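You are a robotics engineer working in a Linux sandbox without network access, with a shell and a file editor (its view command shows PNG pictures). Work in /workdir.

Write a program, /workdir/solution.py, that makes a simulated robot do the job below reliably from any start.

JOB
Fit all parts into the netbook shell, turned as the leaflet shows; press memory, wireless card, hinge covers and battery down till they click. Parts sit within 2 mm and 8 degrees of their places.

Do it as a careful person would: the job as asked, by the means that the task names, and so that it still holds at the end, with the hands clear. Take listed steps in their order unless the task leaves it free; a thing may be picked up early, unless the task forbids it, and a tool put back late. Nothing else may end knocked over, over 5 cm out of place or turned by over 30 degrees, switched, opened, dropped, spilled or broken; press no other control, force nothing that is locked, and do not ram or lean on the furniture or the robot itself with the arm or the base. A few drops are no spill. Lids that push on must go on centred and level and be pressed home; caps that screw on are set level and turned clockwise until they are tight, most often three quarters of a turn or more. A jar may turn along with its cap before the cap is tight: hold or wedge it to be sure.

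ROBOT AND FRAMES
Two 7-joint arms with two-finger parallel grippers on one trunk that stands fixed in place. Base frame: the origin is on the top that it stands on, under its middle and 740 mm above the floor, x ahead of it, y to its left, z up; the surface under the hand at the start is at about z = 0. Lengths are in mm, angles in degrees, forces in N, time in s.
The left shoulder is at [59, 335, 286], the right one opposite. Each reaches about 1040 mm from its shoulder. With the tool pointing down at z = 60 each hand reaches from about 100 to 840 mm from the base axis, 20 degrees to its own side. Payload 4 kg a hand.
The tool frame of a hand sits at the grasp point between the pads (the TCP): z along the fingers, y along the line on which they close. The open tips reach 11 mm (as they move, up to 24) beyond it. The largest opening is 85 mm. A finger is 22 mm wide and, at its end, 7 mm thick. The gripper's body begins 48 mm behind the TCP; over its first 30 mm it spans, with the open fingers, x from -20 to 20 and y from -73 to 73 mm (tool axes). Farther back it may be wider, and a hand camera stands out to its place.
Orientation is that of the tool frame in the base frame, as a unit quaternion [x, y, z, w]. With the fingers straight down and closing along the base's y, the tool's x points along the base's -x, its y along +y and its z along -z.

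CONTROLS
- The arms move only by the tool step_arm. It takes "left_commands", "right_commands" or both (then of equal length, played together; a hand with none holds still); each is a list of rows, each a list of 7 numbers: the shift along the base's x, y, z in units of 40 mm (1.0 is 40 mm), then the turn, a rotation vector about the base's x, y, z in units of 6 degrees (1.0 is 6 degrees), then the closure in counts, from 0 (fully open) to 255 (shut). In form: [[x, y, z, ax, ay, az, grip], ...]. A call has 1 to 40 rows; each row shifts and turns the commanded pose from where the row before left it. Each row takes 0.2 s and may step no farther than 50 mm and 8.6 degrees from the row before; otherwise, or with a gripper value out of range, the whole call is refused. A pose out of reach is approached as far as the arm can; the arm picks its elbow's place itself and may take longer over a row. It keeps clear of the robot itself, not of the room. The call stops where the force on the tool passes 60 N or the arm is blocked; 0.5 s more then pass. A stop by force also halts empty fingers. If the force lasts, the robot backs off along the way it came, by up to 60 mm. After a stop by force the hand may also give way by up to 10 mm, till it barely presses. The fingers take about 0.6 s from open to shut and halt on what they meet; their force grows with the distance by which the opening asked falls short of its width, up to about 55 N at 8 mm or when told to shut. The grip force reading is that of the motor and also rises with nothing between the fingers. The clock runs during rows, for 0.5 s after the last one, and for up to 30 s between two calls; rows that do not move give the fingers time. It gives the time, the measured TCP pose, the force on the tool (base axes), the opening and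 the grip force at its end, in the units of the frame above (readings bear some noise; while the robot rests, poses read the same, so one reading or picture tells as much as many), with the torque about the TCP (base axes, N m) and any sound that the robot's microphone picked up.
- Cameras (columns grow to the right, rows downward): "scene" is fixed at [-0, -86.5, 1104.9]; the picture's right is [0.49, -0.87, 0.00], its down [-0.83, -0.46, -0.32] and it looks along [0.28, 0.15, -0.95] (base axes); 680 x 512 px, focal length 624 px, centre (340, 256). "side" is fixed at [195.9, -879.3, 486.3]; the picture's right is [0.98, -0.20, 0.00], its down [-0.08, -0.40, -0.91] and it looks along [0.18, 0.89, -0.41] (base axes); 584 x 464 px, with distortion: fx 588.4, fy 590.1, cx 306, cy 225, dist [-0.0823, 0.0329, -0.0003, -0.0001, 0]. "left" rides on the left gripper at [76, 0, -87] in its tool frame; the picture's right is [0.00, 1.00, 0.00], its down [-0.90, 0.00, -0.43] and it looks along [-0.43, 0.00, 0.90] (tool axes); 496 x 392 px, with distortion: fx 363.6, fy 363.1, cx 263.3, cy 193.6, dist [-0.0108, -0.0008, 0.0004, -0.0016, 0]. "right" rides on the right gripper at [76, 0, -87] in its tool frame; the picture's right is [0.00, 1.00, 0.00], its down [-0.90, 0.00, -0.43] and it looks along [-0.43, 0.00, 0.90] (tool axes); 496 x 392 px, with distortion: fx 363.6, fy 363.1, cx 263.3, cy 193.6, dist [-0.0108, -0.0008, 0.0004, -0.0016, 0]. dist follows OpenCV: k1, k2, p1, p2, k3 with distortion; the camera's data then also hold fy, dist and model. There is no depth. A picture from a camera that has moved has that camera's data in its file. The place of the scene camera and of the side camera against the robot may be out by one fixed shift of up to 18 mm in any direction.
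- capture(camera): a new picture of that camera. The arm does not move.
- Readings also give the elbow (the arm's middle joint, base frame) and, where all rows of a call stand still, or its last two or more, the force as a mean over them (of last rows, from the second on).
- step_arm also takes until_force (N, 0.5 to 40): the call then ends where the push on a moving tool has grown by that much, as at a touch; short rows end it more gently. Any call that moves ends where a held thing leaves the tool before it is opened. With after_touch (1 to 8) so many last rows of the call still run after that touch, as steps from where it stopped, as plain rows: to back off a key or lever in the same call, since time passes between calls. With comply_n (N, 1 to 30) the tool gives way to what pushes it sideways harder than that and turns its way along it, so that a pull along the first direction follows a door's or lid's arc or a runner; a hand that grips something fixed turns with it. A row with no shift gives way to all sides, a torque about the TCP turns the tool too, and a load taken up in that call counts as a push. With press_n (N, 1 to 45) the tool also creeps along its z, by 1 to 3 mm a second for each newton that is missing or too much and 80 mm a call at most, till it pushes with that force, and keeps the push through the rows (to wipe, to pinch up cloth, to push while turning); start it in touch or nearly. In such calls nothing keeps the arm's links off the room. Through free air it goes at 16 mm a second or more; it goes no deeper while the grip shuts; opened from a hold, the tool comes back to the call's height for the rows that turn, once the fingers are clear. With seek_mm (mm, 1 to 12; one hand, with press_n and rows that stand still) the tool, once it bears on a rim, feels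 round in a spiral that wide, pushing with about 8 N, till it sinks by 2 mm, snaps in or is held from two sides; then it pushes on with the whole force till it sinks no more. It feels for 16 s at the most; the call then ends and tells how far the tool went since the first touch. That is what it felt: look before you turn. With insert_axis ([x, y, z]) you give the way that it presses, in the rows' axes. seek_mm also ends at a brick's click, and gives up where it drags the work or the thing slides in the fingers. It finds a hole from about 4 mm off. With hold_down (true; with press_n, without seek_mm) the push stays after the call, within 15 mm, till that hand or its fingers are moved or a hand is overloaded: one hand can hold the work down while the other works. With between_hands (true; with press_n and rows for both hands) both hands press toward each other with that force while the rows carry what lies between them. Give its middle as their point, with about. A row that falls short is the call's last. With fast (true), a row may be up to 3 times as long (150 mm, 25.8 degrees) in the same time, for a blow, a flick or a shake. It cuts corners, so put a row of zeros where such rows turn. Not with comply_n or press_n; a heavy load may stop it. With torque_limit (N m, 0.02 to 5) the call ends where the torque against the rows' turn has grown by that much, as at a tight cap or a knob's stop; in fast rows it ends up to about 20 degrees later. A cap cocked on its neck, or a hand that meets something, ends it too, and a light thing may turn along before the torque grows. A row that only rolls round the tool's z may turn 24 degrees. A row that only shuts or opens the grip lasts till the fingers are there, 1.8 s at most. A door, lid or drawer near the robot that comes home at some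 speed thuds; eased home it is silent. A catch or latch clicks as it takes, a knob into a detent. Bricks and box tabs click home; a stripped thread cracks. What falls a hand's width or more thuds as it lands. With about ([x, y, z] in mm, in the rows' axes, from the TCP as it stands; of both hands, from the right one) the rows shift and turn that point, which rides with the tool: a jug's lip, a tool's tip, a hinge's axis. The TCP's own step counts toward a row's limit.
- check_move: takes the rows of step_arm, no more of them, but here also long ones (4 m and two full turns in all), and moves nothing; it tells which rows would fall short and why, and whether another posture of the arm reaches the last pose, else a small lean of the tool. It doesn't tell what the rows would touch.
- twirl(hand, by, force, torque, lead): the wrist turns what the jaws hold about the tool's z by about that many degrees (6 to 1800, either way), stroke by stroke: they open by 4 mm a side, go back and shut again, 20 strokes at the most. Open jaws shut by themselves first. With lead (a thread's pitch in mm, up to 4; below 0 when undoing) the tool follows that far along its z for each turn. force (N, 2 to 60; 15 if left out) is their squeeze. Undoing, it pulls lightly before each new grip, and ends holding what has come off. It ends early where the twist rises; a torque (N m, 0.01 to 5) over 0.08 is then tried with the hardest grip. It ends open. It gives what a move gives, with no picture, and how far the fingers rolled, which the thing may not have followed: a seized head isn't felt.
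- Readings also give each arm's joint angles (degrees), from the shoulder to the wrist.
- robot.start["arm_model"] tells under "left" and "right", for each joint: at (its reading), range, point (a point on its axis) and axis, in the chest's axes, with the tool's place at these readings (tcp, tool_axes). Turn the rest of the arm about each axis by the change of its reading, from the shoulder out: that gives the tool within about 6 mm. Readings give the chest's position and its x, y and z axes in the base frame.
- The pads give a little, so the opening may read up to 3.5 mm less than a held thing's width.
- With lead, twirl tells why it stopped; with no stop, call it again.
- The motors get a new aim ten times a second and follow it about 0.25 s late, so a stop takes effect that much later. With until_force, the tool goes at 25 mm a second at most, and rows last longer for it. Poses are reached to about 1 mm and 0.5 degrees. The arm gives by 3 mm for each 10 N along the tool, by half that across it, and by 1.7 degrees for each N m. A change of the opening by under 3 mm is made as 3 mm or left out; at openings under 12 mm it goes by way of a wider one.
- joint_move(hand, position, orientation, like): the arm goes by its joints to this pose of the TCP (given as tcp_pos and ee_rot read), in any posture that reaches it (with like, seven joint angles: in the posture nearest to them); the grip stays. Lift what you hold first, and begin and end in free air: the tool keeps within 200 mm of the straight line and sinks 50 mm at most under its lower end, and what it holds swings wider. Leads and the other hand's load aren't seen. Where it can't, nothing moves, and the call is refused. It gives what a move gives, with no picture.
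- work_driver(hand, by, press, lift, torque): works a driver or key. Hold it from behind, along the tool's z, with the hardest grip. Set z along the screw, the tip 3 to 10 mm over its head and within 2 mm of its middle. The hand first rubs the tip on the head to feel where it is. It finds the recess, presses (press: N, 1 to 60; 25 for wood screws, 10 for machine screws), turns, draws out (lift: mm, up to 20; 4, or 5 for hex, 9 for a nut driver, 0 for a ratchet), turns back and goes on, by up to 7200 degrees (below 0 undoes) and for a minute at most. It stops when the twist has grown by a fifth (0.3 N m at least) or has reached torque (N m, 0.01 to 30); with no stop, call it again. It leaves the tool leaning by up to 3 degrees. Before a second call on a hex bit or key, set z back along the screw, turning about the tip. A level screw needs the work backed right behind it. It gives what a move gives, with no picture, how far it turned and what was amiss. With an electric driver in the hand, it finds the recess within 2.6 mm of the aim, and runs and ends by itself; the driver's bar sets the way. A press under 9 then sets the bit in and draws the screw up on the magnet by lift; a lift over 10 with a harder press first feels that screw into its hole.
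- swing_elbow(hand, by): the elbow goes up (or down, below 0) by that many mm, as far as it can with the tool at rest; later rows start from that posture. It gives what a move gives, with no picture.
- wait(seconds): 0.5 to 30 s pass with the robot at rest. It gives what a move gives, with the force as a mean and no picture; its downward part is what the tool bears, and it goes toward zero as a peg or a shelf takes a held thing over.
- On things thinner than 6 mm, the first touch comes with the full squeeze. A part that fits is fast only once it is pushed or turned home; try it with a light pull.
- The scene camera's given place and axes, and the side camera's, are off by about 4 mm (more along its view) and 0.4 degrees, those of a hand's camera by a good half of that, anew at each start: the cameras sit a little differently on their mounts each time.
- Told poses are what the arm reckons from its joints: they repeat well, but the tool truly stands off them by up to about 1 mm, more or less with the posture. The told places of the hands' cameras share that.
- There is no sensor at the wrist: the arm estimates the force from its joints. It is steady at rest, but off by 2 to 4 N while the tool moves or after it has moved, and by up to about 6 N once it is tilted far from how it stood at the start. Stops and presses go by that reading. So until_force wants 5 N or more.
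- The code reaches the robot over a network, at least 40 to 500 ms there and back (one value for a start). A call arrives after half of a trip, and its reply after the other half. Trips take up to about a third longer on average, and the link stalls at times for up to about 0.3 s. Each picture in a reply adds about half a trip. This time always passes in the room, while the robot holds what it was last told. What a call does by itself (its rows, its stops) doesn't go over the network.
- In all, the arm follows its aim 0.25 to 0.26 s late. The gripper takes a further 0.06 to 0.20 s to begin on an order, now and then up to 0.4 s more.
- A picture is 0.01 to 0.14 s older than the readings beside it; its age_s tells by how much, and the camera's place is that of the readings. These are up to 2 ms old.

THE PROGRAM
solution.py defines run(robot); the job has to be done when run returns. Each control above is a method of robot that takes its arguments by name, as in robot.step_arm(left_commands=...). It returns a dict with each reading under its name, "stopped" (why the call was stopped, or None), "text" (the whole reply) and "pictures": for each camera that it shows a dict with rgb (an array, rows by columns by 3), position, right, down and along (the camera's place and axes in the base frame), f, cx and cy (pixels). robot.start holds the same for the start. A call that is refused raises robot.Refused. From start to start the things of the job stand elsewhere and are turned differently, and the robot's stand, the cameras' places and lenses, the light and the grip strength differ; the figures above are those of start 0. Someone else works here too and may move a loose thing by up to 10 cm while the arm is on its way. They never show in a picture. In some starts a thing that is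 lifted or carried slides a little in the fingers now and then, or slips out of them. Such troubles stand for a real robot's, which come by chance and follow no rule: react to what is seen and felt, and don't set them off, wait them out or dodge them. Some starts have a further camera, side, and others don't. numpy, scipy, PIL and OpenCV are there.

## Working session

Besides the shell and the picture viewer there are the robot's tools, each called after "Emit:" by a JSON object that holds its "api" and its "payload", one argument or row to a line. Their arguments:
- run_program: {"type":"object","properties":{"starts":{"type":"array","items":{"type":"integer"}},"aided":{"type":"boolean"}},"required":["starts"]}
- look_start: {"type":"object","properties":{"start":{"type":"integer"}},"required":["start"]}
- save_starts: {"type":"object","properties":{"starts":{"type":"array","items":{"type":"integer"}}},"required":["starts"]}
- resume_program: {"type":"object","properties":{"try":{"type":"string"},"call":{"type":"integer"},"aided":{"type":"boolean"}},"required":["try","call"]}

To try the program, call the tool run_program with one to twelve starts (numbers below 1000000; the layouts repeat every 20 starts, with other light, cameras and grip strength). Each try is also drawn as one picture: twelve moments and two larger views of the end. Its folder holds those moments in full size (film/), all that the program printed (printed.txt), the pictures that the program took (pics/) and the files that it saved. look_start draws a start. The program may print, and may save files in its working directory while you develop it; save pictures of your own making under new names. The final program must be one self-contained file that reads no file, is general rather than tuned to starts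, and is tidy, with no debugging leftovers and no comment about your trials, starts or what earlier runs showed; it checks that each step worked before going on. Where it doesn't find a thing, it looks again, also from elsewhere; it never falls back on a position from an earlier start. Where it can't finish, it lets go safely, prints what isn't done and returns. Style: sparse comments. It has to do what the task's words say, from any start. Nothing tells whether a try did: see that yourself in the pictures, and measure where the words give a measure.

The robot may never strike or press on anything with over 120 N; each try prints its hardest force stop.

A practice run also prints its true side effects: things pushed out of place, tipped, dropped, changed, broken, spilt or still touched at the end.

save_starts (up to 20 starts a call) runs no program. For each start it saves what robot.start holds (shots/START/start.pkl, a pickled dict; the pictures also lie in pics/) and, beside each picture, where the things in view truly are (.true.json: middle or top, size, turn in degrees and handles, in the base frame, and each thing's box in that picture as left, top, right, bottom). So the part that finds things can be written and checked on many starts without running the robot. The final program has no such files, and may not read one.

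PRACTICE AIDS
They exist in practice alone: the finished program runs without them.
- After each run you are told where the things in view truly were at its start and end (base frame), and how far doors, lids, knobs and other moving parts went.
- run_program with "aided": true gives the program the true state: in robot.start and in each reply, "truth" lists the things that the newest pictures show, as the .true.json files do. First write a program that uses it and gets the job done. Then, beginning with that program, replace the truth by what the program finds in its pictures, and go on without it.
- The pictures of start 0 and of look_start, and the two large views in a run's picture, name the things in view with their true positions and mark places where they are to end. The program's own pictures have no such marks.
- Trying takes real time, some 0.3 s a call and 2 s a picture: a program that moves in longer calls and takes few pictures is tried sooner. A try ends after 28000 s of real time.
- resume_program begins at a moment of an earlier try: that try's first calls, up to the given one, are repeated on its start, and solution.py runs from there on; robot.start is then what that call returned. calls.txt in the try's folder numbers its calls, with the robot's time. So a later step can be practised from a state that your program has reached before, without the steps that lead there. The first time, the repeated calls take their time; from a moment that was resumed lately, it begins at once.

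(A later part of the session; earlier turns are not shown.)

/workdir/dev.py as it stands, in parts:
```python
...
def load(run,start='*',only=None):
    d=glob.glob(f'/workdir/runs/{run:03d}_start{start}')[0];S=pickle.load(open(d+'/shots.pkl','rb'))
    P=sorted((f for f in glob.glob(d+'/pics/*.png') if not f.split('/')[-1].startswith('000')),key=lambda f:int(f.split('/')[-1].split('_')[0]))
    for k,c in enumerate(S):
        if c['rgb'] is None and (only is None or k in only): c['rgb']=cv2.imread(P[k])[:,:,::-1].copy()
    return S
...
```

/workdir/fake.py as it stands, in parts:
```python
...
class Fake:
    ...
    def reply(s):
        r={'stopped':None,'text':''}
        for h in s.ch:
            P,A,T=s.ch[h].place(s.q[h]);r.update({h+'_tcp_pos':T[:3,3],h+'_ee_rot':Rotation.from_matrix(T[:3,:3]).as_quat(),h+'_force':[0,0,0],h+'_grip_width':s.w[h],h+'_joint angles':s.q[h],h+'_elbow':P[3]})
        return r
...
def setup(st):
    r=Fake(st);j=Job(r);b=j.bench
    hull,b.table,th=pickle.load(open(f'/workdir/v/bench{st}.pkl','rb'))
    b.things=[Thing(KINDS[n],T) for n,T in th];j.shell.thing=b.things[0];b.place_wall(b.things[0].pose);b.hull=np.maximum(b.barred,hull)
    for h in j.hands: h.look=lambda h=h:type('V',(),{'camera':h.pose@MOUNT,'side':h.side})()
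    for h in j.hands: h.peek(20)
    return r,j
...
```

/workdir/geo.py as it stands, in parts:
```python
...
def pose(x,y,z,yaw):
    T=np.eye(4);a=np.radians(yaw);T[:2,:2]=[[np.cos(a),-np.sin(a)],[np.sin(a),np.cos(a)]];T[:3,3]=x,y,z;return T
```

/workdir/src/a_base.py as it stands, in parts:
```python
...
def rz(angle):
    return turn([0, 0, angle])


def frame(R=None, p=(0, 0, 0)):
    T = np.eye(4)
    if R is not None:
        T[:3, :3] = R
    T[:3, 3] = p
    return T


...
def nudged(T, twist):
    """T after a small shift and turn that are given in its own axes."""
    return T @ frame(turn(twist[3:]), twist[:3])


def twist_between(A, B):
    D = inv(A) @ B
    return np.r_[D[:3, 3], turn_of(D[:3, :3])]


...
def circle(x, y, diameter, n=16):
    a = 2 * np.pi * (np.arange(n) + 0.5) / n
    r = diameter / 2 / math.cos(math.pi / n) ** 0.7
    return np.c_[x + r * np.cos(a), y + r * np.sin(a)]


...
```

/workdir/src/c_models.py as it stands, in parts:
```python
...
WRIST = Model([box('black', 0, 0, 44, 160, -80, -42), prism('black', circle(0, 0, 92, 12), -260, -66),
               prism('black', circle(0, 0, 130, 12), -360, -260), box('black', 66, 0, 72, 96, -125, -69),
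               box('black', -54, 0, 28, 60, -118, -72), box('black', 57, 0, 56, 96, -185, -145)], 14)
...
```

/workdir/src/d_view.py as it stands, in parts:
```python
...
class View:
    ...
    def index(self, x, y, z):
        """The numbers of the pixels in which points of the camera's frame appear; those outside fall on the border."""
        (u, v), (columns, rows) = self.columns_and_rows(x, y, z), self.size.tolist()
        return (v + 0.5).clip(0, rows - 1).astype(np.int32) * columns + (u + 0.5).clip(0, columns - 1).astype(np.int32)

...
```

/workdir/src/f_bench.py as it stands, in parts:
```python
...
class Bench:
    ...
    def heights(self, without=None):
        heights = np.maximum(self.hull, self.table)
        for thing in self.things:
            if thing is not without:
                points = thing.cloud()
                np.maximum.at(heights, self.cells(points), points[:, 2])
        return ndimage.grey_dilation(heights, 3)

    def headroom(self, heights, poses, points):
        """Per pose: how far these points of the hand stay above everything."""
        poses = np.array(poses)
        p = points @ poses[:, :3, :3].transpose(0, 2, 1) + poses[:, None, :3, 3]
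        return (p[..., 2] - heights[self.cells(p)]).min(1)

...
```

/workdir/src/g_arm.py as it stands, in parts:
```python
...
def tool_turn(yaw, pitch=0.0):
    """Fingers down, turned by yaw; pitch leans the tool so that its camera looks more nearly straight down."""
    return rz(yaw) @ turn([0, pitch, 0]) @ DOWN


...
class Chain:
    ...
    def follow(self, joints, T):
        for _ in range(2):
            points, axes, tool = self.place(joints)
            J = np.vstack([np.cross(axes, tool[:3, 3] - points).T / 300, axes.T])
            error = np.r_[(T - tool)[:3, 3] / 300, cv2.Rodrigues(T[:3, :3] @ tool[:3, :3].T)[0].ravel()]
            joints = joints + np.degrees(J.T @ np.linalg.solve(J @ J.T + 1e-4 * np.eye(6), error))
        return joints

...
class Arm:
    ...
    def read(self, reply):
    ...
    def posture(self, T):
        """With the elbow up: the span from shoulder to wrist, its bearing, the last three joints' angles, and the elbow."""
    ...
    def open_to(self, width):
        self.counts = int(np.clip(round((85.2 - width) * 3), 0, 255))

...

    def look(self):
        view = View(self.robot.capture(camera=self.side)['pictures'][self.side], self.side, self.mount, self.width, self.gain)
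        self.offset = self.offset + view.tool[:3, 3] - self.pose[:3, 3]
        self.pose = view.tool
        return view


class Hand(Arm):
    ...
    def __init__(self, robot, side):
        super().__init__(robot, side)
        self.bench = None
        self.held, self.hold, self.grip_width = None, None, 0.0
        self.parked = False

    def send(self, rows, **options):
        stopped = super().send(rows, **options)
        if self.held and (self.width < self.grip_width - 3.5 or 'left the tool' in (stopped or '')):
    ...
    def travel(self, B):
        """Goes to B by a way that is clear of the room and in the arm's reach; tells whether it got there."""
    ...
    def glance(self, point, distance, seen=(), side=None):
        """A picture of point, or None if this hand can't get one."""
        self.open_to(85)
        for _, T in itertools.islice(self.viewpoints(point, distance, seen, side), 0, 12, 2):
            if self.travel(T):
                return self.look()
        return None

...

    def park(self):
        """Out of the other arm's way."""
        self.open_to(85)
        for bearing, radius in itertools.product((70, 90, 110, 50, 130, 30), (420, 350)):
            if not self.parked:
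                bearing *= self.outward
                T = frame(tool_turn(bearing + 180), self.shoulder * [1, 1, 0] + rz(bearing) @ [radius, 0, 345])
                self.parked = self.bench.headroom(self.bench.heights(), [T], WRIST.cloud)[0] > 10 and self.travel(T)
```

```bash
cd /workdir && cat src/k_job.py spy.py body_close.py fake.py t3.py
```

```text
# ---------------------------------------------------------------- the job

class Job(Scout):
    def screens(self, thing):
        """What may hide thing's edges, each with the distance behind an edge within which it spoils that edge."""
        below = [self.shell.thing] + ([thing.seat.on.thing] if thing.seat and thing.seat.on else [])

        def listed(view):
            found = [(fingers(round(view.width)), view.tool, 1.0)]
            eye = view.camera[:3, 3]
            for other in self.bench.things:
                a, b = thing.middle - eye, other.middle - eye
                if (other is not thing and other.kind is not MAT and norm(unit(a) - unit(b))
                        < thing.kind.model.radius / norm(a) + other.kind.model.radius / norm(b)):
                    found.append((other.kind.model, other.pose, -0.5 if other in below else 2.0))
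            return found
        return listed

    def refit(self, thing, views, spreads, slack, pose=None):
        pose = thing.pose if pose is None else pose
        return fit_edges(thing.kind.model, pose, views, spreads, slack, self.screens(thing))

    def put(self, thing, pose):
        """Notes a new pose, for thing and for all that is seated on it."""
        change = pose @ inv(thing.pose)
        thing.pose = pose
        for other in self.bench.things:
            if other.seat and other.seat.on and other.seat.on.thing is thing:
                self.put(other, change @ other.pose)

    def track(self, seat, views, coarse=False):
        """Refits the shell, and what bears seat; tells whether they are where they were thought to be."""
        shell = self.shell.thing
        fit = self.refit(shell, views, (6, 3, 1.5, 1) if coarse else (2, 1), (4, 4, 0.4, 0.1, 0.1, 2))
        note('shell', fit, shell.pose)
        if fit.score < 0.35:
            return False
        self.put(shell, fit.pose)
        if seat.on is not self.shell:
            base = seat.on.thing
            fit = self.refit(base, views, (2, 1), (0.4, 0.4, 0.2, 0.2, 0.2, 20 / base.kind.model.radius))
            note('base', fit, base.pose)
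            self.put(base, fit.pose)
        return True

    def take(self, thing, plan):
        """Picks thing up. Returns 'held', or 'barred' if the arm can't do this plan, or 'lost'."""
        hand = self.use(plan.hand)
        hand.open_to(plan.width + 2 * plan.spare)
        tool, end = thing.pose @ plan.grasp, plan.target @ plan.grasp
        before = hand.lifted(backed(tool, 30), thing.middle[2] + 22)
        if not hand.travel(before) or not hand.can([backed(tool, 15), tool, raised(tool, 30), raised(end, 30), end]):
            return 'barred'
        tag('pregrasp')
        self.views.append(hand.look())
        fit = self.refit(thing, self.views[-1:], (3, 1.5, 1), (1, 1, 1, 2, 2, 2))
        note('pregrasp', fit, thing.pose)
        if fit.score < 0.3:
            return 'lost'
        fit = self.refit(thing, self.views, (1.5, 1), (1, 1, 1, 2, 2, 2))
        note('all', fit, thing.pose)
        thing.pose = fit.pose
        tool = thing.pose @ plan.grasp
        near = backed(tool, max(0.0, -apply(inv(tool), thing.kind.model.corners)[:, 2].min() + tip_reach(plan.width)) + 3)
        hand.move(hand.command_for(backed(near, 6)), hand.command_for(near), step=12)
        for _ in range(3):
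            if norm(hand.pose[:3, 3] - near[:3, 3]) < 0.5:
                break
            hand.home_in(near)
        hand.move(hand.command_for(tool), step=3, until_force=8)
        if abs(hand.pose[2, 3] - tool[2, 3]) > 0.35:
            hand.move(hand.command_for(tool), step=3, until_force=8)
        note('at grasp', twist_between(tool, hand.pose))
        hand.jaws(plan.width - 6)
        hold = inv(hand.pose) @ thing.pose
        if not -4.5 < hand.width - plan.width < 1.5:
            hand.jaws(plan.width + 2 * plan.spare)
            hand.move(backed(hand.goal, 30), step=15)
            return 'lost'
        planned = inv(plan.grasp)
        hold[:3, :3] = turn_onto(hold[:3, :3] @ planned[1, :3], [0, 1, 0]) @ hold[:3, :3]
        middle = apply(plan.grasp, [0, 0, tip_reach(plan.width)])
        hold[:3, 3] = apply(inv(hand.pose) @ thing.pose, middle) * [1, 0, 1] - hold[:3, :3] @ middle
        hand.held, hand.hold = thing, hold
        thing.seat = None
        up = hand.lifted(hand.goal)
        hand.move(raised(hand.goal, 6), up, step=12)
        return 'held'

    def in_hand(self, hand, view, coarse=False):
        """Refits the held thing's pose in the fingers; returns the fit's score."""
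        thing = hand.held
        slack = stiffness_in(hand.hold, [0, 0, tip_reach(hand.width)], (2, 0.3, 0.5, 0.7, 2, 0.7))
        thing.pose = view.tool @ hand.hold
        fit = self.refit(thing, [view], (5, 2.5, 1.2, 1) if coarse else (2, 1), slack)
        note('in hand', fit, thing.pose)
        thing.pose, hand.hold = fit.pose, inv(view.tool) @ fit.pose
        return fit.score

    def let_go(self, hand, width):
        thing = hand.held
        hand.move(frame(hand.goal[:3, :3], [*hand.goal[:2, 3], hand.pose[2, 3] - 0.3]), rest=0)
        thing.pose = hand.pose @ hand.hold
        hand.jaws(width + 2 * RELEASE)
        hand.held = None
        away = backed(hand.goal, 14)
        hand.move(away, hand.lifted(away), step=12)

    def set_down(self, hand, plan):
        kind = hand.held.kind
        end = plan.target @ inv(hand.hold)
        hand.travel(hand.lifted(end))
        hand.move(raised(end, 5), step=15)
        hand.move(hand.command_for(raised(end, -1.5)), step=2, until_force=7)
        self.let_go(hand, plan.width)

    def insert(self, hand, plan):
        seat, thing = plan.seat, hand.held

        def end():
            return seat.nearest(plan.target if seat.kind.turns else thing.pose) @ inv(hand.hold)

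        thing.pose = plan.target
        if not hand.travel(hand.lifted(end())):
            return False
        tag('carry')
        view = hand.look()
        self.in_hand(hand, view, True)
        self.track(seat, [view], True)
        hover = seat.rim + 1.5
        hand.move(hand.command_for(raised(end(), hover + 6)), hand.command_for(raised(end(), hover)), step=12)
        for attempt in range(3):
            for _ in range(5):
                tag('hover')
                view = hand.look()
                self.in_hand(hand, view)
                self.track(seat, [view])
                corners = apply(hand.hold, thing.kind.model.corners)
                off = apply(hand.pose, corners) - apply(raised(end(), hover), corners)
                note('off', off.mean(0), np.abs(off).max(0))
                if np.linalg.norm(off[:, :2], axis=1).max() < 0.35:
                    break
                hand.home_in(raised(end(), hover))
            hand.move(hand.command_for(raised(end(), -1.5)), step=2, until_force=9)
            short = hand.pose[2, 3] - end()[2, 3]
            note('down', hand.pose[:3, 3] - end()[:3, 3], hand.force)
            tag('down'); view = hand.look(); keep = hand.hold; self.in_hand(hand, view); hand.hold = keep
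            if short < 1.5:
                break
            if attempt < 2:
                hand.move(raised(hand.goal, hover - short + 7), raised(hand.goal, hover - short + 1), step=6)
        self.let_go(hand, plan.width)
        thing.seat = seat
        seat.thing = thing
        return True

    def press(self, hand, seat):
        thing = seat.thing
        top = apply(thing.pose, [0, 0, thing.kind.model.high[2]])
        R = min((tool_turn(yaw_of(thing.pose) + k) for k in (0, 180)), key=lambda R: norm(turn_of(R @ hand.goal[:3, :3].T)))
        tool = frame(R, top + UP * tip_reach(0))
        hand.open_to(0)
        hand.travel(hand.lifted(tool))
        hand.move(raised(tool, 5), step=12)
        hand.move(hand.command_for(raised(tool, 0.5)), step=3)
        hand.heard = ''
        for k in range(9):
            hand.move(raised(hand.goal, -2), rest=2)
            note('press', hand.pose[2, 3] - tool[2, 3], hand.force)
            if 'click' in hand.heard:
                break
        hand.move(raised(hand.goal, 12), hand.lifted(raised(hand.goal, 12)), step=12)

    def check(self, seat):
        thing = seat.thing
        tag('check')
        views = [self.glance(thing.middle, 150 + thing.kind.model.radius)]
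        views.append(self.glance(thing.middle, 150 + thing.kind.model.radius, views))
        self.track(seat, views, True)
        place = seat.nearest(thing.pose)
        fit = self.refit(thing, views, (4, 2, 1), (2, 2, 2, 3, 3, 3), place)
        note('CHECK ' + thing.kind.name, fit, place)
        thing.pose = fit.pose

    def fill(self, seat):
        banned = set()
        for attempt in range(4):
            goal = seat.poses()[0][:3, 3]
            thing = min((t for t in self.bench.things if t.kind is seat.kind and not t.seat), key=lambda t: norm(t.middle - goal))
            self.inspect(thing, goal)
            for _ in range(6):
                planner = Planner(self.bench, self.hands, thing, banned)
                plan = planner.straight(seat) or planner.detour(seat)
                note('PLAN', thing.kind.name, plan and (plan.hand.side, round(plan.cost, 1), plan.width, plan.spare, 'seat' if plan.seat else plan.target[:3, 3], plan.grasp[:3, 3], lean_of(thing.pose @ plan.grasp), lean_of(plan.target @ plan.grasp)))
                if not plan:
                    return
                result = self.take(thing, plan)
                note('take', result)
                if result != 'barred':
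                    break
                banned.add((plan.hand.side, plan.family))
            if result != 'held':
                banned.add((plan.hand.side, plan.family))
                continue
            if not plan.seat:
                self.set_down(plan.hand, plan)
                continue
            self.insert(plan.hand, plan)
            self.check(seat)
            if seat.kind.clicks:
                self.press(plan.hand, seat)
                self.check(seat)
            return

import pickle, time
class Spy:
    """dev only: logs calls and keeps pictures"""
    def __init__(s, robot):
        s.r = robot; s.start = robot.start; s.Refused = robot.Refused; s.shots = []; s.n = 0; s.tag = ''; s.job = None; s.last = robot.start
        s.log = open('log.txt', 'w'); s.t0 = time.time()
    def note(s, *a):
        with np.printoptions(precision=2, suppress=True, linewidth=250): print(*a, file=s.log, flush=True)
    def save(s): pickle.dump(s.shots, open('shots.pkl', 'wb'))
    def __getattr__(s, name):
        def call(**kw):
            s.n += 1
            try: r = getattr(s.r, name)(**kw)
            except s.Refused as e:
                s.note('  #%d %s REFUSED %s' % (s.n, name, e)); raise
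            if name == 'capture':
                h = kw['camera']; c = dict(r['pictures'][h]); c['rgb'] = None
                if s.job: c.update(things=[(t.kind.name, t.pose, bool(t.seat)) for t in s.job.bench.things], cal={a.side: (a.mount, a.gain) for a in s.job.hands}, hold=[(a.held.kind.name, a.hold) for a in s.job.hands if a.held], table=s.job.bench.table)
                c.update(tag=s.tag, hand=h, n=s.n, truth=r.get('truth'), width=s.last.get(h + '_grip_width'))
                s.shots.append(c); s.note('  #%d pic %d %s %s' % (s.n, len(s.shots) - 1, h, s.tag))
            elif name == 'check_move': s.note('  #%d check' % s.n, r['text'].replace('\n', ' | ')[:400])
            else:
                s.last = r; h = kw.get('hand') or ('left' if 'left_commands' in kw else 'right')
                extra = [l for l in r['text'].split('\n') if not l.startswith(('left_', 'right_', 'chest', 't:', 'left joints', 'right joints'))]
                rows = kw.get(h + '_commands', [])
                s.note('  #%d t%.0f %s %s' % (s.n, r['t'], name[:4], h[0]), len(rows), 'g%s' % (rows[-1][6] if rows else ''), r[h + '_tcp_pos'], 'F', r[h + '_force'], 'w', r[h + '_grip_width'], r[h + '_finger_force'],
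                       'q', [round(q) for q in r[h + '_joint angles']], {k: v for k, v in kw.items() if 'commands' not in k} or '', extra or '')
            return r
        return call
SPY = None
def note(*a):
    if SPY is None: return
    a = list(a)
    if len(a) == 3 and isinstance(a[1], Fit): a = [a[0], 's%.2f n%d' % (a[1].score, a[1].count), twist_between(a[2], a[1].pose)]
    SPY.note(*a)
def tag(t):
    if SPY: SPY.tag = t
import traceback
def run(robot):
    global SPY
    SPY=robot=Spy(robot)
    try:
        j=robot.job=Job(robot);j.survey();b=j.bench
        pickle.dump((b.hull,b.table,[(t.kind.name,t.pose) for t in b.things]),open('bench.pkl','wb'))
        todo=b.loose();print(len(todo))
        while todo:
            h=min(j.hands,key=lambda h:h.parked);todo.sort(key=lambda t:-norm(t.middle-h.pose[:3,3]));j.inspect(todo.pop())
    except Exception: note(traceback.format_exc());print('EXC')
    finally: robot.save()
from sv import *
import dev
dev.note=lambda *a:None;dev.tag=lambda t:None
KINDS={k.name:k for k in globals().values() if isinstance(k,Kind)}
class Fake:
    class Refused(Exception): pass
    def __init__(s,st):
        s.start=pickle.load(open(f'/workdir/shots/{st}/start.pkl','rb'));s.ch={h:Chain(s.start,h) for h in('left','right')}
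        s.q={h:np.array(s.start[h+'_joint angles']) for h in s.ch};s.T={h:s.ch[h].place(s.q[h])[2] for h in s.ch};s.t=0;s.lo=np.full(7,999.);s.hi=-s.lo;s.w={h:85.2 for h in s.ch}
    def reply(s):
        r={'stopped':None,'text':''}
        for h in s.ch:
            P,A,T=s.ch[h].place(s.q[h]);r.update({h+'_tcp_pos':T[:3,3],h+'_ee_rot':Rotation.from_matrix(T[:3,:3]).as_quat(),h+'_force':[0,0,0],h+'_grip_width':s.w[h],h+'_joint angles':s.q[h],h+'_elbow':P[3]})
        return r
    def check_move(s,**k): s.t+=.4;return {'text':'ok'}
    def step_arm(s,**k):
        h='left' if 'left_commands' in k else 'right';s.t+=.9
        for r in k[h+'_commands']:
            r=np.array(r);assert norm(r[:3])*40<=50 and norm(r[3:6])*6<=8.6,r
            s.T[h]=frame(turn(r[3:6]*6)@s.T[h][:3,:3],s.T[h][:3,3]+r[:3]*40);s.q[h]=s.ch[h].follow(s.q[h],s.T[h]);s.t+=.2;s.lo=np.minimum(s.lo,s.q[h]);s.hi=np.maximum(s.hi,s.q[h]);s.w[h]=85.2-r[6]/3
        return s.reply()
    def swing_elbow(s,hand,by):
        c=s.ch[hand];q=s.q[hand];z0=c.place(q)[0][3,2];s.t+=1.5
        for it in range(60):
            P,A,T=c.place(q);n=np.linalg.svd(np.vstack([np.cross(A,T[:3,3]-P).T/300,A.T]))[2][-1]
            q2=max((c.follow(q+d*3*n,s.T[hand]) for d in(-1,1)),key=lambda q:c.place(q)[0][3,2]);z=c.place(q2)[0][3,2]
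            if z<=P[3,2] or z>z0+by or np.abs(q2).max()>174: break
            q=q2
        s.q[hand]=q;return s.reply()
def setup(st):
    r=Fake(st);j=Job(r);b=j.bench
    hull,b.table,th=pickle.load(open(f'/workdir/v/bench{st}.pkl','rb'))
    b.things=[Thing(KINDS[n],T) for n,T in th];j.shell.thing=b.things[0];b.place_wall(b.things[0].pose);b.hull=np.maximum(b.barred,hull)
    for h in j.hands: h.look=lambda h=h:type('V',(),{'camera':h.pose@MOUNT,'side':h.side})()
    for h in j.hands: h.peek(20)
    return r,j
FAILS=collections.Counter()
_f=Arm.foresees
def foresees(self,stops):
    joints, others = self.joints, self.other.chain.balls(self.other.joints)[4:]
    least = np.minimum(0, self.chain.margins(joints, others) - 2)
    for T in sum(self.legs(stops), []):
        joints = self.chain.follow(joints, T);m=self.chain.margins(joints, others)-least
        if (m<0).any(): FAILS[(['q%dlo'%k for k in range(1,8)]+['q%dhi'%k for k in range(1,8)]+['stand','other'])[m.argmin()]]+=1;return False
    return True
Arm.foresees=foresees
from fake import *
def work(st):
    r,j=setup(st);b=j.bench;out=[];t0=time.time();cost=[]
    for t in b.loose():
        if t.kind in(BUFFER,INLET,COVER,READER,SPEAKER) and 10<tilt_of(t.pose) and '-r' in sys.argv: t.pose=lying(t.kind,rz(yaw_of(t.pose)),t.middle*[1,1,0]+[0,0,t.cloud()[:,2].min()])
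    def look(p,d,goal=None):
        V=[]
        for k in range(2):
            v=j.glance(p,d,V,goal=goal)
            if v is None or norm(v.camera[:3,3]-p)>d*1.4: out.append('view? %s'%p.round())
            if v:V.append(v)
    for seat in j.seats:
        if time.time()-t0>100: out.append('TIMEOUT');break
        goal=seat.poses()[0][:3,3];th=min((t for t in b.loose() if t.kind is seat.kind),key=lambda t:norm(t.middle-goal));banned=set();n=0
        for it in range(6):
            look(th.middle,150+th.kind.model.radius,goal)
            P=Planner(b,j.hands,th,banned);p=P.straight(seat) or P.detour(seat)
            if not p: out.append('NONE %s %s t%.0f'%(seat.kind.name,th.middle.round(),tilt_of(th.pose)));break
            h=j.use(p.hand);FAILS.clear();h.open_to(p.width+2*p.spare);tool=th.pose@p.grasp
            if not h.other.parked: out.append('nopark')
            if not h.travel(h.lifted(backed(tool,30),th.middle[2]+22)) or not h.foresees([tool,raised(tool,30)]): out.append('barred %s %s %s %s q%s'%(seat.kind.name,h.side[0],dict(FAILS),np.round(h.posture(tool)[:5]),h.joints.round()));banned.add((h.side,p.family));continue
            h.move(tool);h.held,h.hold=th,inv(p.grasp);h.move(h.lifted(tool));end=p.target@p.grasp
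            ok=h.travel(h.lifted(end))
            if ok: h.move(end)
            h.held=None;h.move(h.lifted(h.goal))
            if not ok: out.append('nocarry %s %s'%(seat.kind.name,dict(FAILS)));banned.add((h.side,p.family));continue
            cost.append(p.cost)
            if p.seat:break
            n+=1;c=apply(p.target,th.kind.model.middle);up=p.target[2,:3];rest,fall=th.kind.resting(up)
            th.pose=lying(th.kind,rz(yaw_of(p.target)) if rest[2]>.9 and up[2]>0 else p.target[:3,:3],c*[1,1,0]+[0,0,apply(p.target,th.kind.model.corners)[:,2].min()])
        if n: out.append('%s x%d'%(seat.kind.name.split()[-1],n))
        th.pose=seat.poses()[0];th.seat=seat;seat.thing=th;look(th.middle,150+th.kind.model.radius)
    return '%d t%.0f cpu%.0f q5 %.0f q6 %.0f maxcost %.0f: '%(st,r.t,time.time()-t0,max(-r.lo[4],r.hi[4]),r.lo[5],max(cost))+'; '.join(out)
import multiprocessing as mp
with mp.Pool(2) as p:
    for o in p.imap(work,[int(a) for a in sys.argv[1:] if a[0]!='-'] or range(20)): print(o[:420],flush=True)
```

```bash
cd /workdir && cat t4.py; cat dev.py sv.py | head -120; python3 - <<'E'
import pickle
for s in range(20):
    st=pickle.load(open(f'/workdir/shots/{s}/start.pkl','rb'))
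    print(s,[round(q) for q in st['left_joint angles']],[round(q) for q in st['right_joint angles']],[round(x) for x in st['left_tcp_pos']],[round(x) for x in st['right_tcp_pos']], 'side' in st['pictures'])
print(st['arm_model']['left']['range'],st['arm_model']['right']['range'])
E
```

```text
from fake import *
for st in (1,12):
    r,j=setup(st);b=j.bench;H=b.heights()
    print(st,b.things[0].pose[:3,3],r.start['pictures'].get('side',{}).get('position'))
    for h in j.hands:
        print(h.side,h.pose[:3,3],h.joints,b.headroom(H,[h.goal],WRIST.cloud),b.headroom(H,[h.goal],h.low_points()))
        for bearing in (70,90,110,50,130,30):
            bearing*=h.outward;T=frame(tool_turn(bearing+180),h.shoulder*[1,1,0]+rz(bearing)@[420,0,345]);FAILS.clear()
            a=b.headroom(H,[T],WRIST.cloud)[0];print('  ',bearing,round(a),round(b.headroom(H,[T],h.low_points())[0]),end=' ')
            if a>10:
                ok=h.travel(T);print(ok,dict(FAILS),end='')
                if ok: break
        print()
import sys,glob,pickle,json,time
sys.path.insert(0,'/workdir')
from geo import tile,ortho,proj,tri,onz
for f in sorted(glob.glob('/workdir/src/*.py')):
    exec(compile(open(f).read(),f,'exec'))
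np.set_printoptions(precision=2,suppress=True,linewidth=170)
def load(run,start='*',only=None):
    d=glob.glob(f'/workdir/runs/{run:03d}_start{start}')[0];S=pickle.load(open(d+'/shots.pkl','rb'))
    P=sorted((f for f in glob.glob(d+'/pics/*.png') if not f.split('/')[-1].startswith('000')),key=lambda f:int(f.split('/')[-1].split('_')[0]))
    for k,c in enumerate(S):
        if c['rgb'] is None and (only is None or k in only): c['rgb']=cv2.imread(P[k])[:,:,::-1].copy()
    return S
def draw(view,items,scale=3,crop=None,screens=None,rot=True):
    im=cv2.resize(view.rgb[:,:,::-1],None,fx=scale,fy=scale,interpolation=cv2.INTER_CUBIC);pts=[]
    for model,T in items:
        o=Outline(view,model,T,3,screens(view) if screens else (),most=3000)
        if not len(o.points): continue
        off,w,J=o.match(T,1.2);pts.append(o.uv)
        for uv,ww in zip(o.uv,w/np.where(o.crease,.5,1)):
            p=((uv+.5)*scale-.5)*8
            cv2.circle(im,(int(p[0]),int(p[1])),8,(0,255,0) if ww>.4 else (255,0,255),-1,cv2.LINE_AA,3)
    if crop and pts:
        p=np.vstack(pts);c=(p.min(0)+p.max(0))/2*scale;r=max((p.max(0)-p.min(0)).max()*scale*.62,20)
        f=crop/2/r;im=cv2.warpAffine(im,np.array([[f,0,crop/2-f*c[0]],[0,f,crop/2-f*c[1]]]),(crop,crop),flags=cv2.INTER_LINEAR)
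    elif crop: im=cv2.resize(im,(crop,crop))
    return cv2.rotate(im,cv2.ROTATE_180) if rot else im
def shape_fit(build,par,free,obs,spreads=(3,2,1.2,.8,.8),sig=None,screens=None,pprior=3.0,verbose=True):
    """obs: list of [view,T]; each view gets its own pose with prior sig about its T."""
    par=dict(par);p0=dict(par);Ts=[T for v,T in obs];sig=np.diag(1/np.square(sig if sig is not None else [.7,.7,.7,.15,.15,.15]))
    V=lambda p:np.vstack([s.points for s in build(p)])
    for sp in spreads:
        m=Model(build(par),1.5);v0=V(par);D=np.stack([(V({**par,k:par[k]+.01})-v0)/.01 for k in free],-1)
        outs=[Outline(v,m,T,round(2*sp+1),screens(v) if screens else (),most=1500) for (v,_),T in zip(obs,Ts)]
        n=len(free);dp=np.zeros(n)
        for it in range(3):
            N=n+6*len(obs);H=np.zeros((N,N));b=np.zeros(N);H[:n,:n]+=np.eye(n)/pprior**2;b[:n]-=(dp+np.array([par[k]-p0[k] for k in free]))/pprior**2;res=[]
            for j,o in enumerate(outs):
                s=slice(n+6*j,n+6*j+6);H[s,s]+=sig;b[s]+=sig@twist_between(Ts[j],obs[j][1])
                if not len(o.points): continue
                e=m.ends[o.index];a=m.share[o.index][:,:,None];dP=D[e[:,0]]*(1-a)+D[e[:,1]]*a
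                o.points=m.edge_points[o.index]+dP@dp
                off,w,J=o.match(Ts[j],sp);Jp=np.einsum('nk,nkp->np',J[:,:3],dP);res.append(off[w>.3]);w=w/sp**2
                A=np.c_[Jp,J];idx=np.r_[:n,n+6*j:n+6*j+6];H[np.ix_(idx,idx)]+=A.T@(A*w[:,None]);b[idx]+=A.T@(off*w)
            x=np.linalg.solve(H,b);dp+=x[:n];Ts=[nudged(T,x[n+6*j:n+6*j+6]) for j,T in enumerate(Ts)]
        for k,d in zip(free,dp):par[k]+=d
    sd=np.sqrt(np.diag(np.linalg.inv(H)))[:n]
    if verbose:print('rms %.2f'%np.concatenate(res).std(),' '.join('%s=%.2f(%.2f)'%(k,par[k],s) for k,s in zip(free,sd)))
    return par,Ts
def handeye(views,Ts,mount=None,kin=(.4,.4,.4,.06,.06,.06)):
    """views with fitted object poses Ts -> mount, object pose"""
    from scipy.optimize import least_squares
    CO=[inv(v.camera)@T for v,T in zip(views,Ts)]
    def f(x):
        X=nudged(MOUNT,x[:6]);O=nudged(Ts[0],x[6:])
        return np.r_[np.concatenate([twist_between(v.tool,O@inv(c)@inv(X))/kin for v,c in zip(views,CO)]),x[:6]/[3,3,3,.3,.3,.3]]
    r=least_squares(f,np.zeros(12),loss='soft_l1');x=r.x
    return nudged(MOUNT,x[:6]),nudged(Ts[0],x[6:]),(r.fun[:-6].reshape(-1,6)*kin)
from dev import *
def note(*a): pass
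def tag(t): pass
RUN={**{s:11 for s in [0,2,3,4,5,6,7,8,9]},**{s:12 for s in [1,10,11,12,13,14,16,17,18,19]},15:10}
def shots(s): return load(RUN[s],s)
import os
cal=pickle.load(open('/workdir/cal.pkl','rb'))
gains=pickle.load(open('/workdir/gains.pkl','rb'))
NAMES={'green main board':BOARD,'coin cell':COIN,'copper heat sink':SINK,'flat fan':FAN,'port board':PORT,'flash drive':DRIVE,'card reader':READER,'charging inlet':INLET,'netbook speaker':SPEAKER,'drive buffer':BUFFER,'lid hinge':HINGE,'blue memory module':MEMORY,'wireless card':WIRELESS,'hinge cover':COVER}
def centred(kind,R,c): return frame(R,np.array(c,float)-R@kind.model.middle)
def truth(s):
    th={}
    for f in glob.glob(f'/workdir/shots/{s}/pics/*.true.json'):
        for x in json.load(open(f))['things']: th[(x['name'],tuple(x['centre']))]=x
    return list(th.values())
def views(s):
    V=[]
    for c in shots(s):
        v=View(c,c['hand'],cal[s][0][c['hand']],c['width'] or 85,gains[s,int(c['hand']=='left')]);v.tag=c['tag'];v.g=gains[s,int(c['hand']=='left')];v.hand=c['hand'];V.append(v)
    return V
def rays_of(v,uv):
    K=np.array([[v.f[0],0,v.c[0]],[0,v.f[1],v.c[1]],[0,0,1.]])
    n=cv2.undistortPoints(np.array(uv,float).reshape(-1,1,2),K,np.array(v.dist)).reshape(-1,2)
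    return unit(np.c_[n,np.ones(len(n))])@v.camera[:3,:3].T
def render(v,model,T):
    m=v.silhouette(model,T,1);vv,uu=np.nonzero(m);out=np.full(m.shape,-1);nz=np.zeros(m.shape)
    if len(vv):
        A=inv(T);d,st,n=model.cast(apply(A,v.camera[:3,3]),rays_of(v,np.c_[uu,vv])@A[:3,:3].T);out[vv,uu]=st;nz[vv,uu]=n@T[2,:3]
    return out,nz
def crop(v,p,r=30,n=200,gain=1.0):
    c=v.project(np.array(p,float));R=r*v.f[0]/norm(p-v.camera[:3,3]);f=n/2/R
    im=(v.rgb*getattr(v,'g',1)*gain).clip(0,255).astype(np.uint8)[:,:,::-1]
    return cv2.warpAffine(np.ascontiguousarray(im),np.array([[f,0,n/2-f*c[0]],[0,f,n/2-f*c[1]]]),(n,n),flags=cv2.INTER_CUBIC)
0 [-12, 23, -34, 91, 14, 70, 156] [-10, 18, -45, 91, 13, 77, 144] [486, 244, 256] [426, -173, 307] True
1 [36, 42, 0, 48, 0, 89, 144] [-23, 20, 18, 83, -6, 77, -138] [543, -22, 284] [426, -595, 300] True
2 [25, 13, -18, 89, 4, 79, 137] [8, 36, 50, 76, -28, 80, -139] [367, 83, 329] [550, -499, 255] True
3 [-5, 19, -43, 84, 13, 82, 142] [-45, 33, -84, 87, 33, 90, 142] [434, 151, 336] [455, -297, 333] True
4 [37, 18, -7, 90, 2, 72, 135] [21, 27, 60, 83, -24, 84, -140] [374, 40, 280] [492, -463, 311] True
5 [-39, 26, -82, 94, 26, 83, 134] [1, 22, -39, 84, 14, 79, 139] [404, 220, 320] [442, -128, 308] True
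6 [32, 40, -6, 41, 4, 99, 144] [-11, 26, 30, 82, -13, 76, -138] [543, 6, 346] [471, -569, 277] True
7 [38, 27, -19, 81, 9, 73, 123] [-24, 25, 19, 86, -9, 70, -136] [374, -38, 259] [440, -610, 250] True
8 [17, 36, -24, 62, 14, 84, 142] [36, 34, 76, 94, -34, 79, -135] [540, 63, 288] [483, -409, 258] True
9 [1, 23, -42, 82, 16, 80, 137] [-33, 22, -70, 99, 22, 74, 138] [444, 117, 313] [406, -217, 283] True
10 [11, 35, -30, 66, 17, 84, 142] [16, 32, 54, 79, -26, 82, -143] [536, 92, 292] [534, -455, 284] True
11 [12, 35, -30, 64, 17, 85, 141] [-43, 39, -86, 92, 38, 86, 135] [536, 88, 299] [459, -289, 291] True
12 [18, 24, -22, 78, 9, 80, 140] [118, -42, 78, 102, 41, 89, 135] [453, 79, 311] [420, -345, 291] True
13 [8, 24, -31, 91, 13, 68, 139] [121, -41, 77, 96, 40, 94, 135] [445, 117, 247] [429, -334, 322] True
14 [18, 36, -24, 59, 14, 88, 142] [-45, 35, -86, 89, 35, 88, 139] [540, 62, 306] [455, -298, 319] True
15 [35, 46, -8, 31, 6, 104, 141] [-33, 22, 11, 83, -4, 76, -136] [542, -38, 344] [413, -629, 288] True
16 [42, 24, -7, 86, 3, 70, 130] [40, 31, 80, 96, -31, 80, -135] [376, -14, 254] [458, -410, 274] True
17 [6, 19, -30, 83, 10, 81, 144] [-34, 35, -77, 85, 34, 86, 137] [440, 134, 327] [480, -255, 305] True
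18 [-2, 21, -38, 91, 13, 73, 142] [-32, 31, -72, 80, 29, 89, 142] [434, 149, 279] [480, -254, 339] True
19 [23, 36, -17, 51, 10, 94, 144] [-44, 41, -86, 95, 41, 84, 133] [541, 52, 341] [458, -294, 271] True
[[-175.0, 175.0], [-126.0, 126.0], [-175.0, 175.0], [2.0, 145.0], [-175.0, 175.0], [-117.0, 117.0], [-175.0, 175.0]] [[-175.0, 175.0], [-126.0, 126.0], [-175.0, 175.0], [2.0, 145.0], [-175.0, 175.0], [-117.0, 117.0], [-175.0, 175.0]]
```

```bash
cd /workdir && for s in 12 13; do grep -E "#[0-9]+ t[0-9]+ (step|swin|join) r" runs/012_start$s/log.txt | sed -E 's/ F \[[^]]*\] w [0-9.]+ [0-9.]+//' | cut -c1-170 | head -24; echo; done
```

```text
  #6 t20 step r 40 g1 [364.6, -360.5, 386.8] q [44, 3, 44, 91, 7, 93, -124]  
  #7 t22 step r 7 g1 [357.5, -363.3, 398.2] q [45, 8, 56, 86, 0, 100, -152]  
  #10 t28 step r 16 g1 [232.7, -689.2, 347.0] q [-53, 12, 14, 86, -3, 83, 3]  
  #49 t91 step r 13 g1 [294.9, -327.9, 317.1] q [-20, -26, -10, 126, -9, 60, 13]  
  #52 t94 step r 6 g1 [475.1, -328.3, 316.4] q [-20, 2, -20, 107, 1, 51, -1]  
  #55 t97 step r 8 g1 [475.2, -108.5, 316.6] q [4, 11, -32, 98, 13, 54, -20]  
  #58 t99 step r 6 g1 [295.1, -108.6, 317.2] q [3, -13, -31, 118, -11, 54, 10]  
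  #61 t103 step r 10 g1 [106.2, 111.3, 316.7] q [31, 12, -57, 101, 6, 53, 11]  
  #64 t106 step r 6 g1 [129.6, 205.9, 445.3] q [27, 13, -59, 85, 0, 52, 19]  
  #67 t110 step r 11 g1 [365.1, 50.6, 181.4] q [29, 36, -36, 89, 22, 63, 10]  
  #70 t114 step r 14 g1 [271.4, 32.5, 165.0] q [36, 34, -50, 105, 44, 63, 54]  
  #71 t116 swin r 0 g [271.7, 32.4, 164.5] q [53, 27, -24, 105, 30, 55, 67] {'hand': 'right', 'by': 29.671960244100262} 
  #74 t122 step r 22 g1 [446.1, 2.0, 165.1] q [42, 42, 11, 73, -15, 78, -28]  
  #77 t125 step r 10 g1 [401.1, -75.8, 164.9] q [43, 26, 23, 105, -29, 56, -64]  

  #6 t19 step r 40 g1 [373.3, -353.3, 389.3] q [62, 43, 119, 90, -28, 106, -70]  
  #7 t21 step r 7 g1 [365.8, -356.3, 398.6] q [57, 37, 110, 85, -25, 111, -111]  
  #10 t25 step r 16 g1 [231.7, -690.9, 346.2] q [-31, 14, 44, 87, -10, 84, 10]  
  #49 t79 step r 13 g1 [341.8, -327.7, 317.6] q [8, -18, 5, 122, 3, 56, -4]  
  #52 t81 step r 7 g1 [522.2, -327.6, 317.9] q [8, 8, 9, 100, -2, 53, 2]  
  #55 t84 step r 8 g1 [521.9, -107.5, 317.5] q [25, 14, -2, 91, 4, 54, -9]  
  #58 t86 step r 6 g1 [342.1, -108.5, 317.9] q [27, -6, -9, 114, -3, 52, 5]  
  #61 t88 step r 10 g1 [152.4, 111.3, 317.5] q [50, 8, -31, 101, 5, 52, -3]  
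  #64 t91 step r 7 g1 [174.7, 205.9, 446.2] q [42, 11, -32, 83, -14, 55, 33]  
  #67 t94 step r 11 g1 [411.2, 51.0, 182.0] q [39, 35, -14, 82, 9, 64, 26]  
  #70 t97 step r 14 g1 [317.3, 32.6, 165.6] q [44, 30, -29, 102, 34, 57, 70]  
  #73 t102 step r 19 g1 [390.8, -65.8, 175.9] q [-26, 29, -53, 127, -34, 17, 92]  
  #74 t104 swin r 0 g [390.7, -65.4, 176.1] q [-4, 21, -22, 128, -63, 29, 119] {'hand': 'right', 'by': 28.6898689721325} 
  #77 t109 step r 19 g1 [492.4, 2.3, 165.0] q [50, 51, 38, 63, -33, 89, -15]  
  #78 t110 swin r 0 g [492.8, 2.3, 165.9] q [42, 48, 20, 62, -21, 85, -22] {'hand': 'right', 'by': 21.201743488438098} 
```

```bash
cd /workdir && export OMP_NUM_THREADS=1 OPENBLAS_NUM_THREADS=1 && cat > t5.py <<'E'
from fake import *
r,j=setup(1);b=j.bench;H=b.heights()
im=np.clip(H/450*255,0,255).astype(np.uint8);im=cv2.applyColorMap(im,cv2.COLORMAP_JET)
im=cv2.resize(im,None,fx=2,fy=2,interpolation=cv2.INTER_NEAREST)
def px(p): return tuple(((np.array(p[:2])-b.CORNER)/b.CELL*2)[::-1].astype(int).tolist())
for h in j.hands:
    cv2.circle(im,px(h.shoulder),int(420/2.5),(255,255,255),1);cv2.circle(im,px(h.shoulder),int(300/2.5),(255,255,255),1);cv2.circle(im,px(h.pose[:3,3]),5,(255,255,255),-1)
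cv2.imwrite('v/h.png',im[::-1,::-1])
print(b.things[0].pose)
E
timeout 100 python3 t5.py; timeout 100 python3 t4.py
```

```text
[[   0.71    0.7     0.    531.86]
 [  -0.7     0.71   -0.   -245.11]
 [  -0.     -0.      1.      7.73]
 [   0.      0.      0.      1.  ]]
1 [ 531.86 -245.11    7.73] [  862.9 -1157.4   374.8]
left [333.19 162.25 396.96] [  91.51   17.47   77.75   83.06   -9.    101.87 -137.78] [433.27] [383.7]
   70 -2714 -1995    90 -1660 -1166    110 31 49 False {}   50 -3088 -2129    130 102 49 False {}   30 -3000 -2158 
right [ 305.8  -537.96  396.74] [ -18.42    9.02   21.91   81.82    1.77  100.62 -154.7 ] [417.82] [383.7]
   -70 387 334 True {}
12 [353.02   0.46   7.4 ] [-1137.4 -1658.    830.9]
left [340.41 178.33 396.82] [  54.07    8.76   26.54   82.36    1.28  100.62 -154.08] [410.4] [375.7]
   70 102 49 True {}
right [ 358.09 -364.05  396.78] [ 142.59   -6.53  143.98   85.63    7.76  100.44 -160.95] [148.27] [99.85]
   -70 102 49 True {}
```

View /workdir/v/h.png

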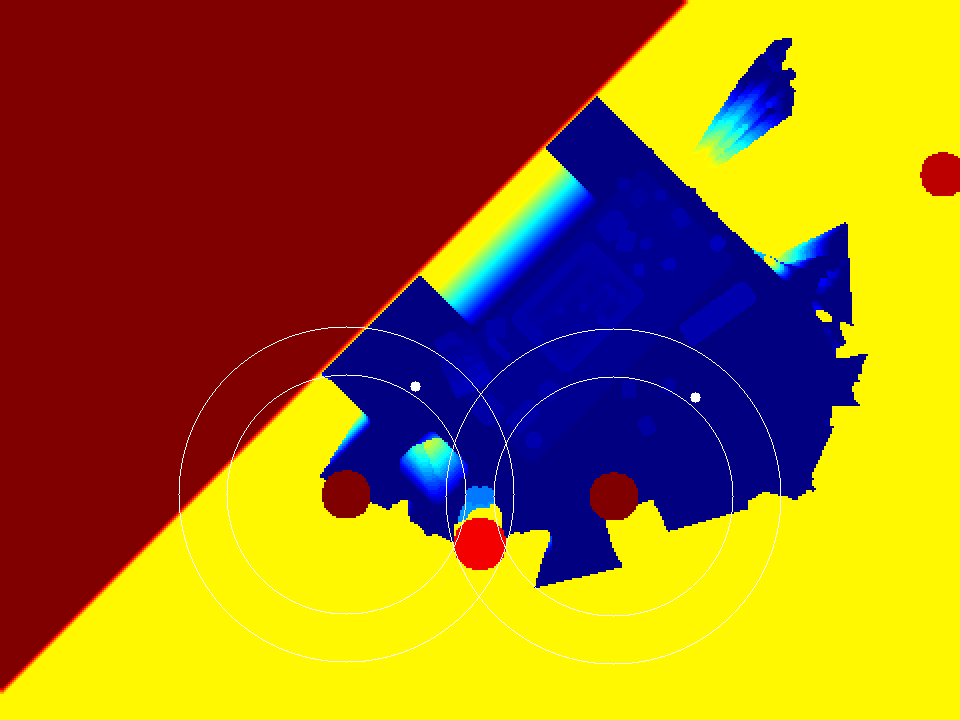

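```bash
cd /workdir && python3 -c "
import cv2,numpy as np
a=cv2.imread('shots/1/pics/000_scene.png');b=cv2.imread('shots/1/pics/000_side.png');b=cv2.resize(b,(644,512));cv2.imwrite('v/a.png',np.hstack([a,b]))"
```

```text
(no output)
```

View /workdir/v/a.png

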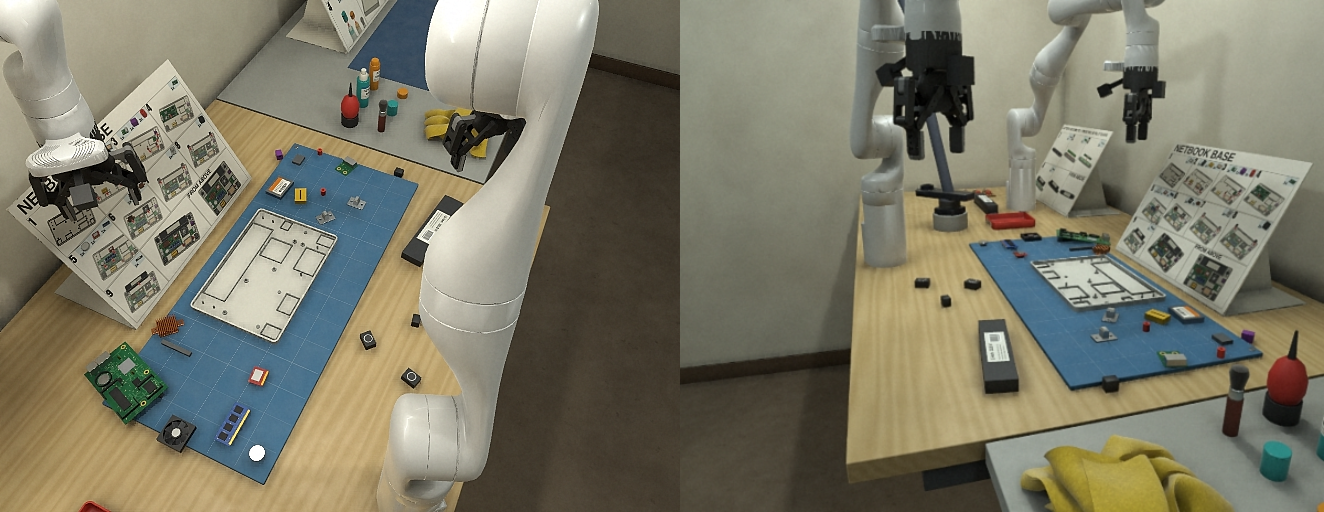

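```bash
cd /workdir && python3 - <<'E'
import re
p='src/g_arm.py';s=open(p).read()
old=s[s.index('    def park(self):'):]
new='''    def park(self):
        """Out of the other arm's way: to the side if there is room, else drawn in."""
        self.open_to(85)
        for place in list(self.parking):
            if not self.parked:
                bearing, radius = place[0] * self.outward, place[1]
                T = frame(tool_turn(bearing + 180), self.shoulder * [1, 1, 0] + rz(bearing) @ [radius, 0, 345])
                self.parked = self.bench.headroom(self.bench.heights(), [T], WRIST.cloud)[0] > 10 and self.travel(T)
                if self.parked:
                    self.parking.sort(key=lambda other: other[0] != place[0])
                    self.unwind()
'''
s=s.replace(old,new)
s=s.replace('''        self.parked = False

    def send''','''        self.parked = False
        self.parking = list(itertools.product((70, 90, 50, 30, 10, -10, -25), (420, 350, 300)))

    def send''')
s=s.replace('''    def look(self):''','''    def unwind(self):
        """Takes the usual posture, if the shoulder or the wrist is turned the other way round."""
        p = self.posture(self.pose)
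        if max(abs(self.joints[2]), abs(self.joints[4]), abs(self.joints[0] + p.bearing * self.outward)) > 95:
            like = [-p.bearing * self.outward, 20, 0, 90, 0, p.bend, -p.winding * self.outward]
            try:
                self.read(self.robot.joint_move(hand=self.side, position=(self.pose[:3, 3] - self.offset).tolist(), like=like,
                                                orientation=Rotation.from_matrix(self.pose[:3, :3]).as_quat().tolist()))
                self.goal = self.pose
            except self.robot.Refused:
                pass

    def look(self):''')
s=s.replace('''        self.open_to(85)
        out = (self.pose''','''        self.open_to(85)
        self.unwind()
        out = (self.pose''')
open(p,'w').write(s)
p='fake.py';s=open(p).read()
s=s.replace("    def swing_elbow(","""    def joint_move(s,hand,position,orientation,like):
        q=np.array(like,float);T=frame(Rotation.from_quat(orientation).as_matrix(),position);c=s.ch[hand];A=c.place(q)[2]
        for k in np.linspace(0,1,20): q=c.follow(q,nudged(A,k*twist_between(A,T)))
        dev_=[c.place(s.q[hand]+k*(q-s.q[hand]))[2][:3,3]-position for k in np.linspace(0,1,21)]
        if os.environ.get('JM'): print('jm',hand,s.q[hand].round(),q.round(),np.round(dev_).min(0),np.round(dev_).max(0))
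        s.q[hand]=q;s.T[hand]=T;s.t+=3;return s.reply()
    def swing_elbow(""")
open(p,'w').write(s)
E
export OMP_NUM_THREADS=1 OPENBLAS_NUM_THREADS=1; JM=1 timeout 560 python3 t3.py -r
```

```text
0 t745 cpu19 q5 64 q6 16 maxcost 10: speaker x1; buffer x1; hinge x1; cover x1
1 t659 cpu26 q5 61 q6 17 maxcost 9: barred main board r {'other': 50} [570.  50.   1.  58. -24.] q[ 82.  36.  30.  98.   3.  46. -79.]; barred main board r {'other': 47} [570.  50.   1.  58. 156.] q[ 82.  36.  30.  98.   3.  46. -80.]; barred main board r {'other': 50} [520.  53.  -6.  42. -31.] q[ 82.  35.  30.  98.   4.  46. -80.]; barred main board r {'other': 47} [520.  53.  -6.  42. 149.] q[ 82.  35.  30.  98.  
2 t639 cpu15 q5 71 q6 13 maxcost 7: buffer x1
3 t649 cpu13 q5 50 q6 15 maxcost 8: 
4 t663 cpu16 q5 70 q6 16 maxcost 7: buffer x1; hinge x1
5 t669 cpu17 q5 54 q6 13 maxcost 13: barred hinge r {'q6lo': 1} [312.  18. -76.  25.  16.] q[ 38.  32.  24. 133.  44.  16.  48.]; hinge x1; nocarry battery {'q6hi': 12}; NONE battery [136. -39.   9.] t0
6 t620 cpu13 q5 56 q6 18 maxcost 8: NONE hinge [ 501. -463.   15.] t16
7 t634 cpu13 q5 58 q6 12 maxcost 8: NONE hinge cover [ 103. -265.    8.] t0
8 t620 cpu12 q5 55 q6 23 maxcost 5: 
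9 t595 cpu13 q5 57 q6 17 maxcost 8: 
10 t575 cpu13 q5 54 q6 17 maxcost 6: NONE hinge [ 429. -416.   14.] t15
11 t593 cpu13 q5 59 q6 16 maxcost 10: 
12 t669 cpu14 q5 57 q6 20 maxcost 12: speaker x1; board x1; NONE charging inlet [ 385. -373.    6.] t0
13 t654 cpu18 q5 65 q6 19 maxcost 12: buffer x1; barred hinge cover r {'q6lo': 1} [256.  29. -89.  33.  -7.] q[ 51.  37.  25. 142.  65.  20.  17.]; NONE hinge cover [ 357. -376.    8.] t0; cover x1
14 t632 cpu15 q5 67 q6 20 maxcost 10: buffer x1
15 t658 cpu14 q5 68 q6 13 maxcost 9: 
16 t624 cpu16 q5 54 q6 16 maxcost 9: board x1; NONE charging inlet [ 537. -463.    7.] t0; buffer x1
17 t615 cpu14 q5 73 q6 19 maxcost 9: board x1
18 t584 cpu13 q5 48 q6 19 maxcost 5: 
19 t663 cpu15 q5 58 q6 11 maxcost 11: buffer x1
jm right [118. -42.  78. 102.  41.  89. 135.] [  -3.    9.   -0.  100.    0.   71. -178.] [-45. -22.  -0.] [ -0.   9. 115.]
```

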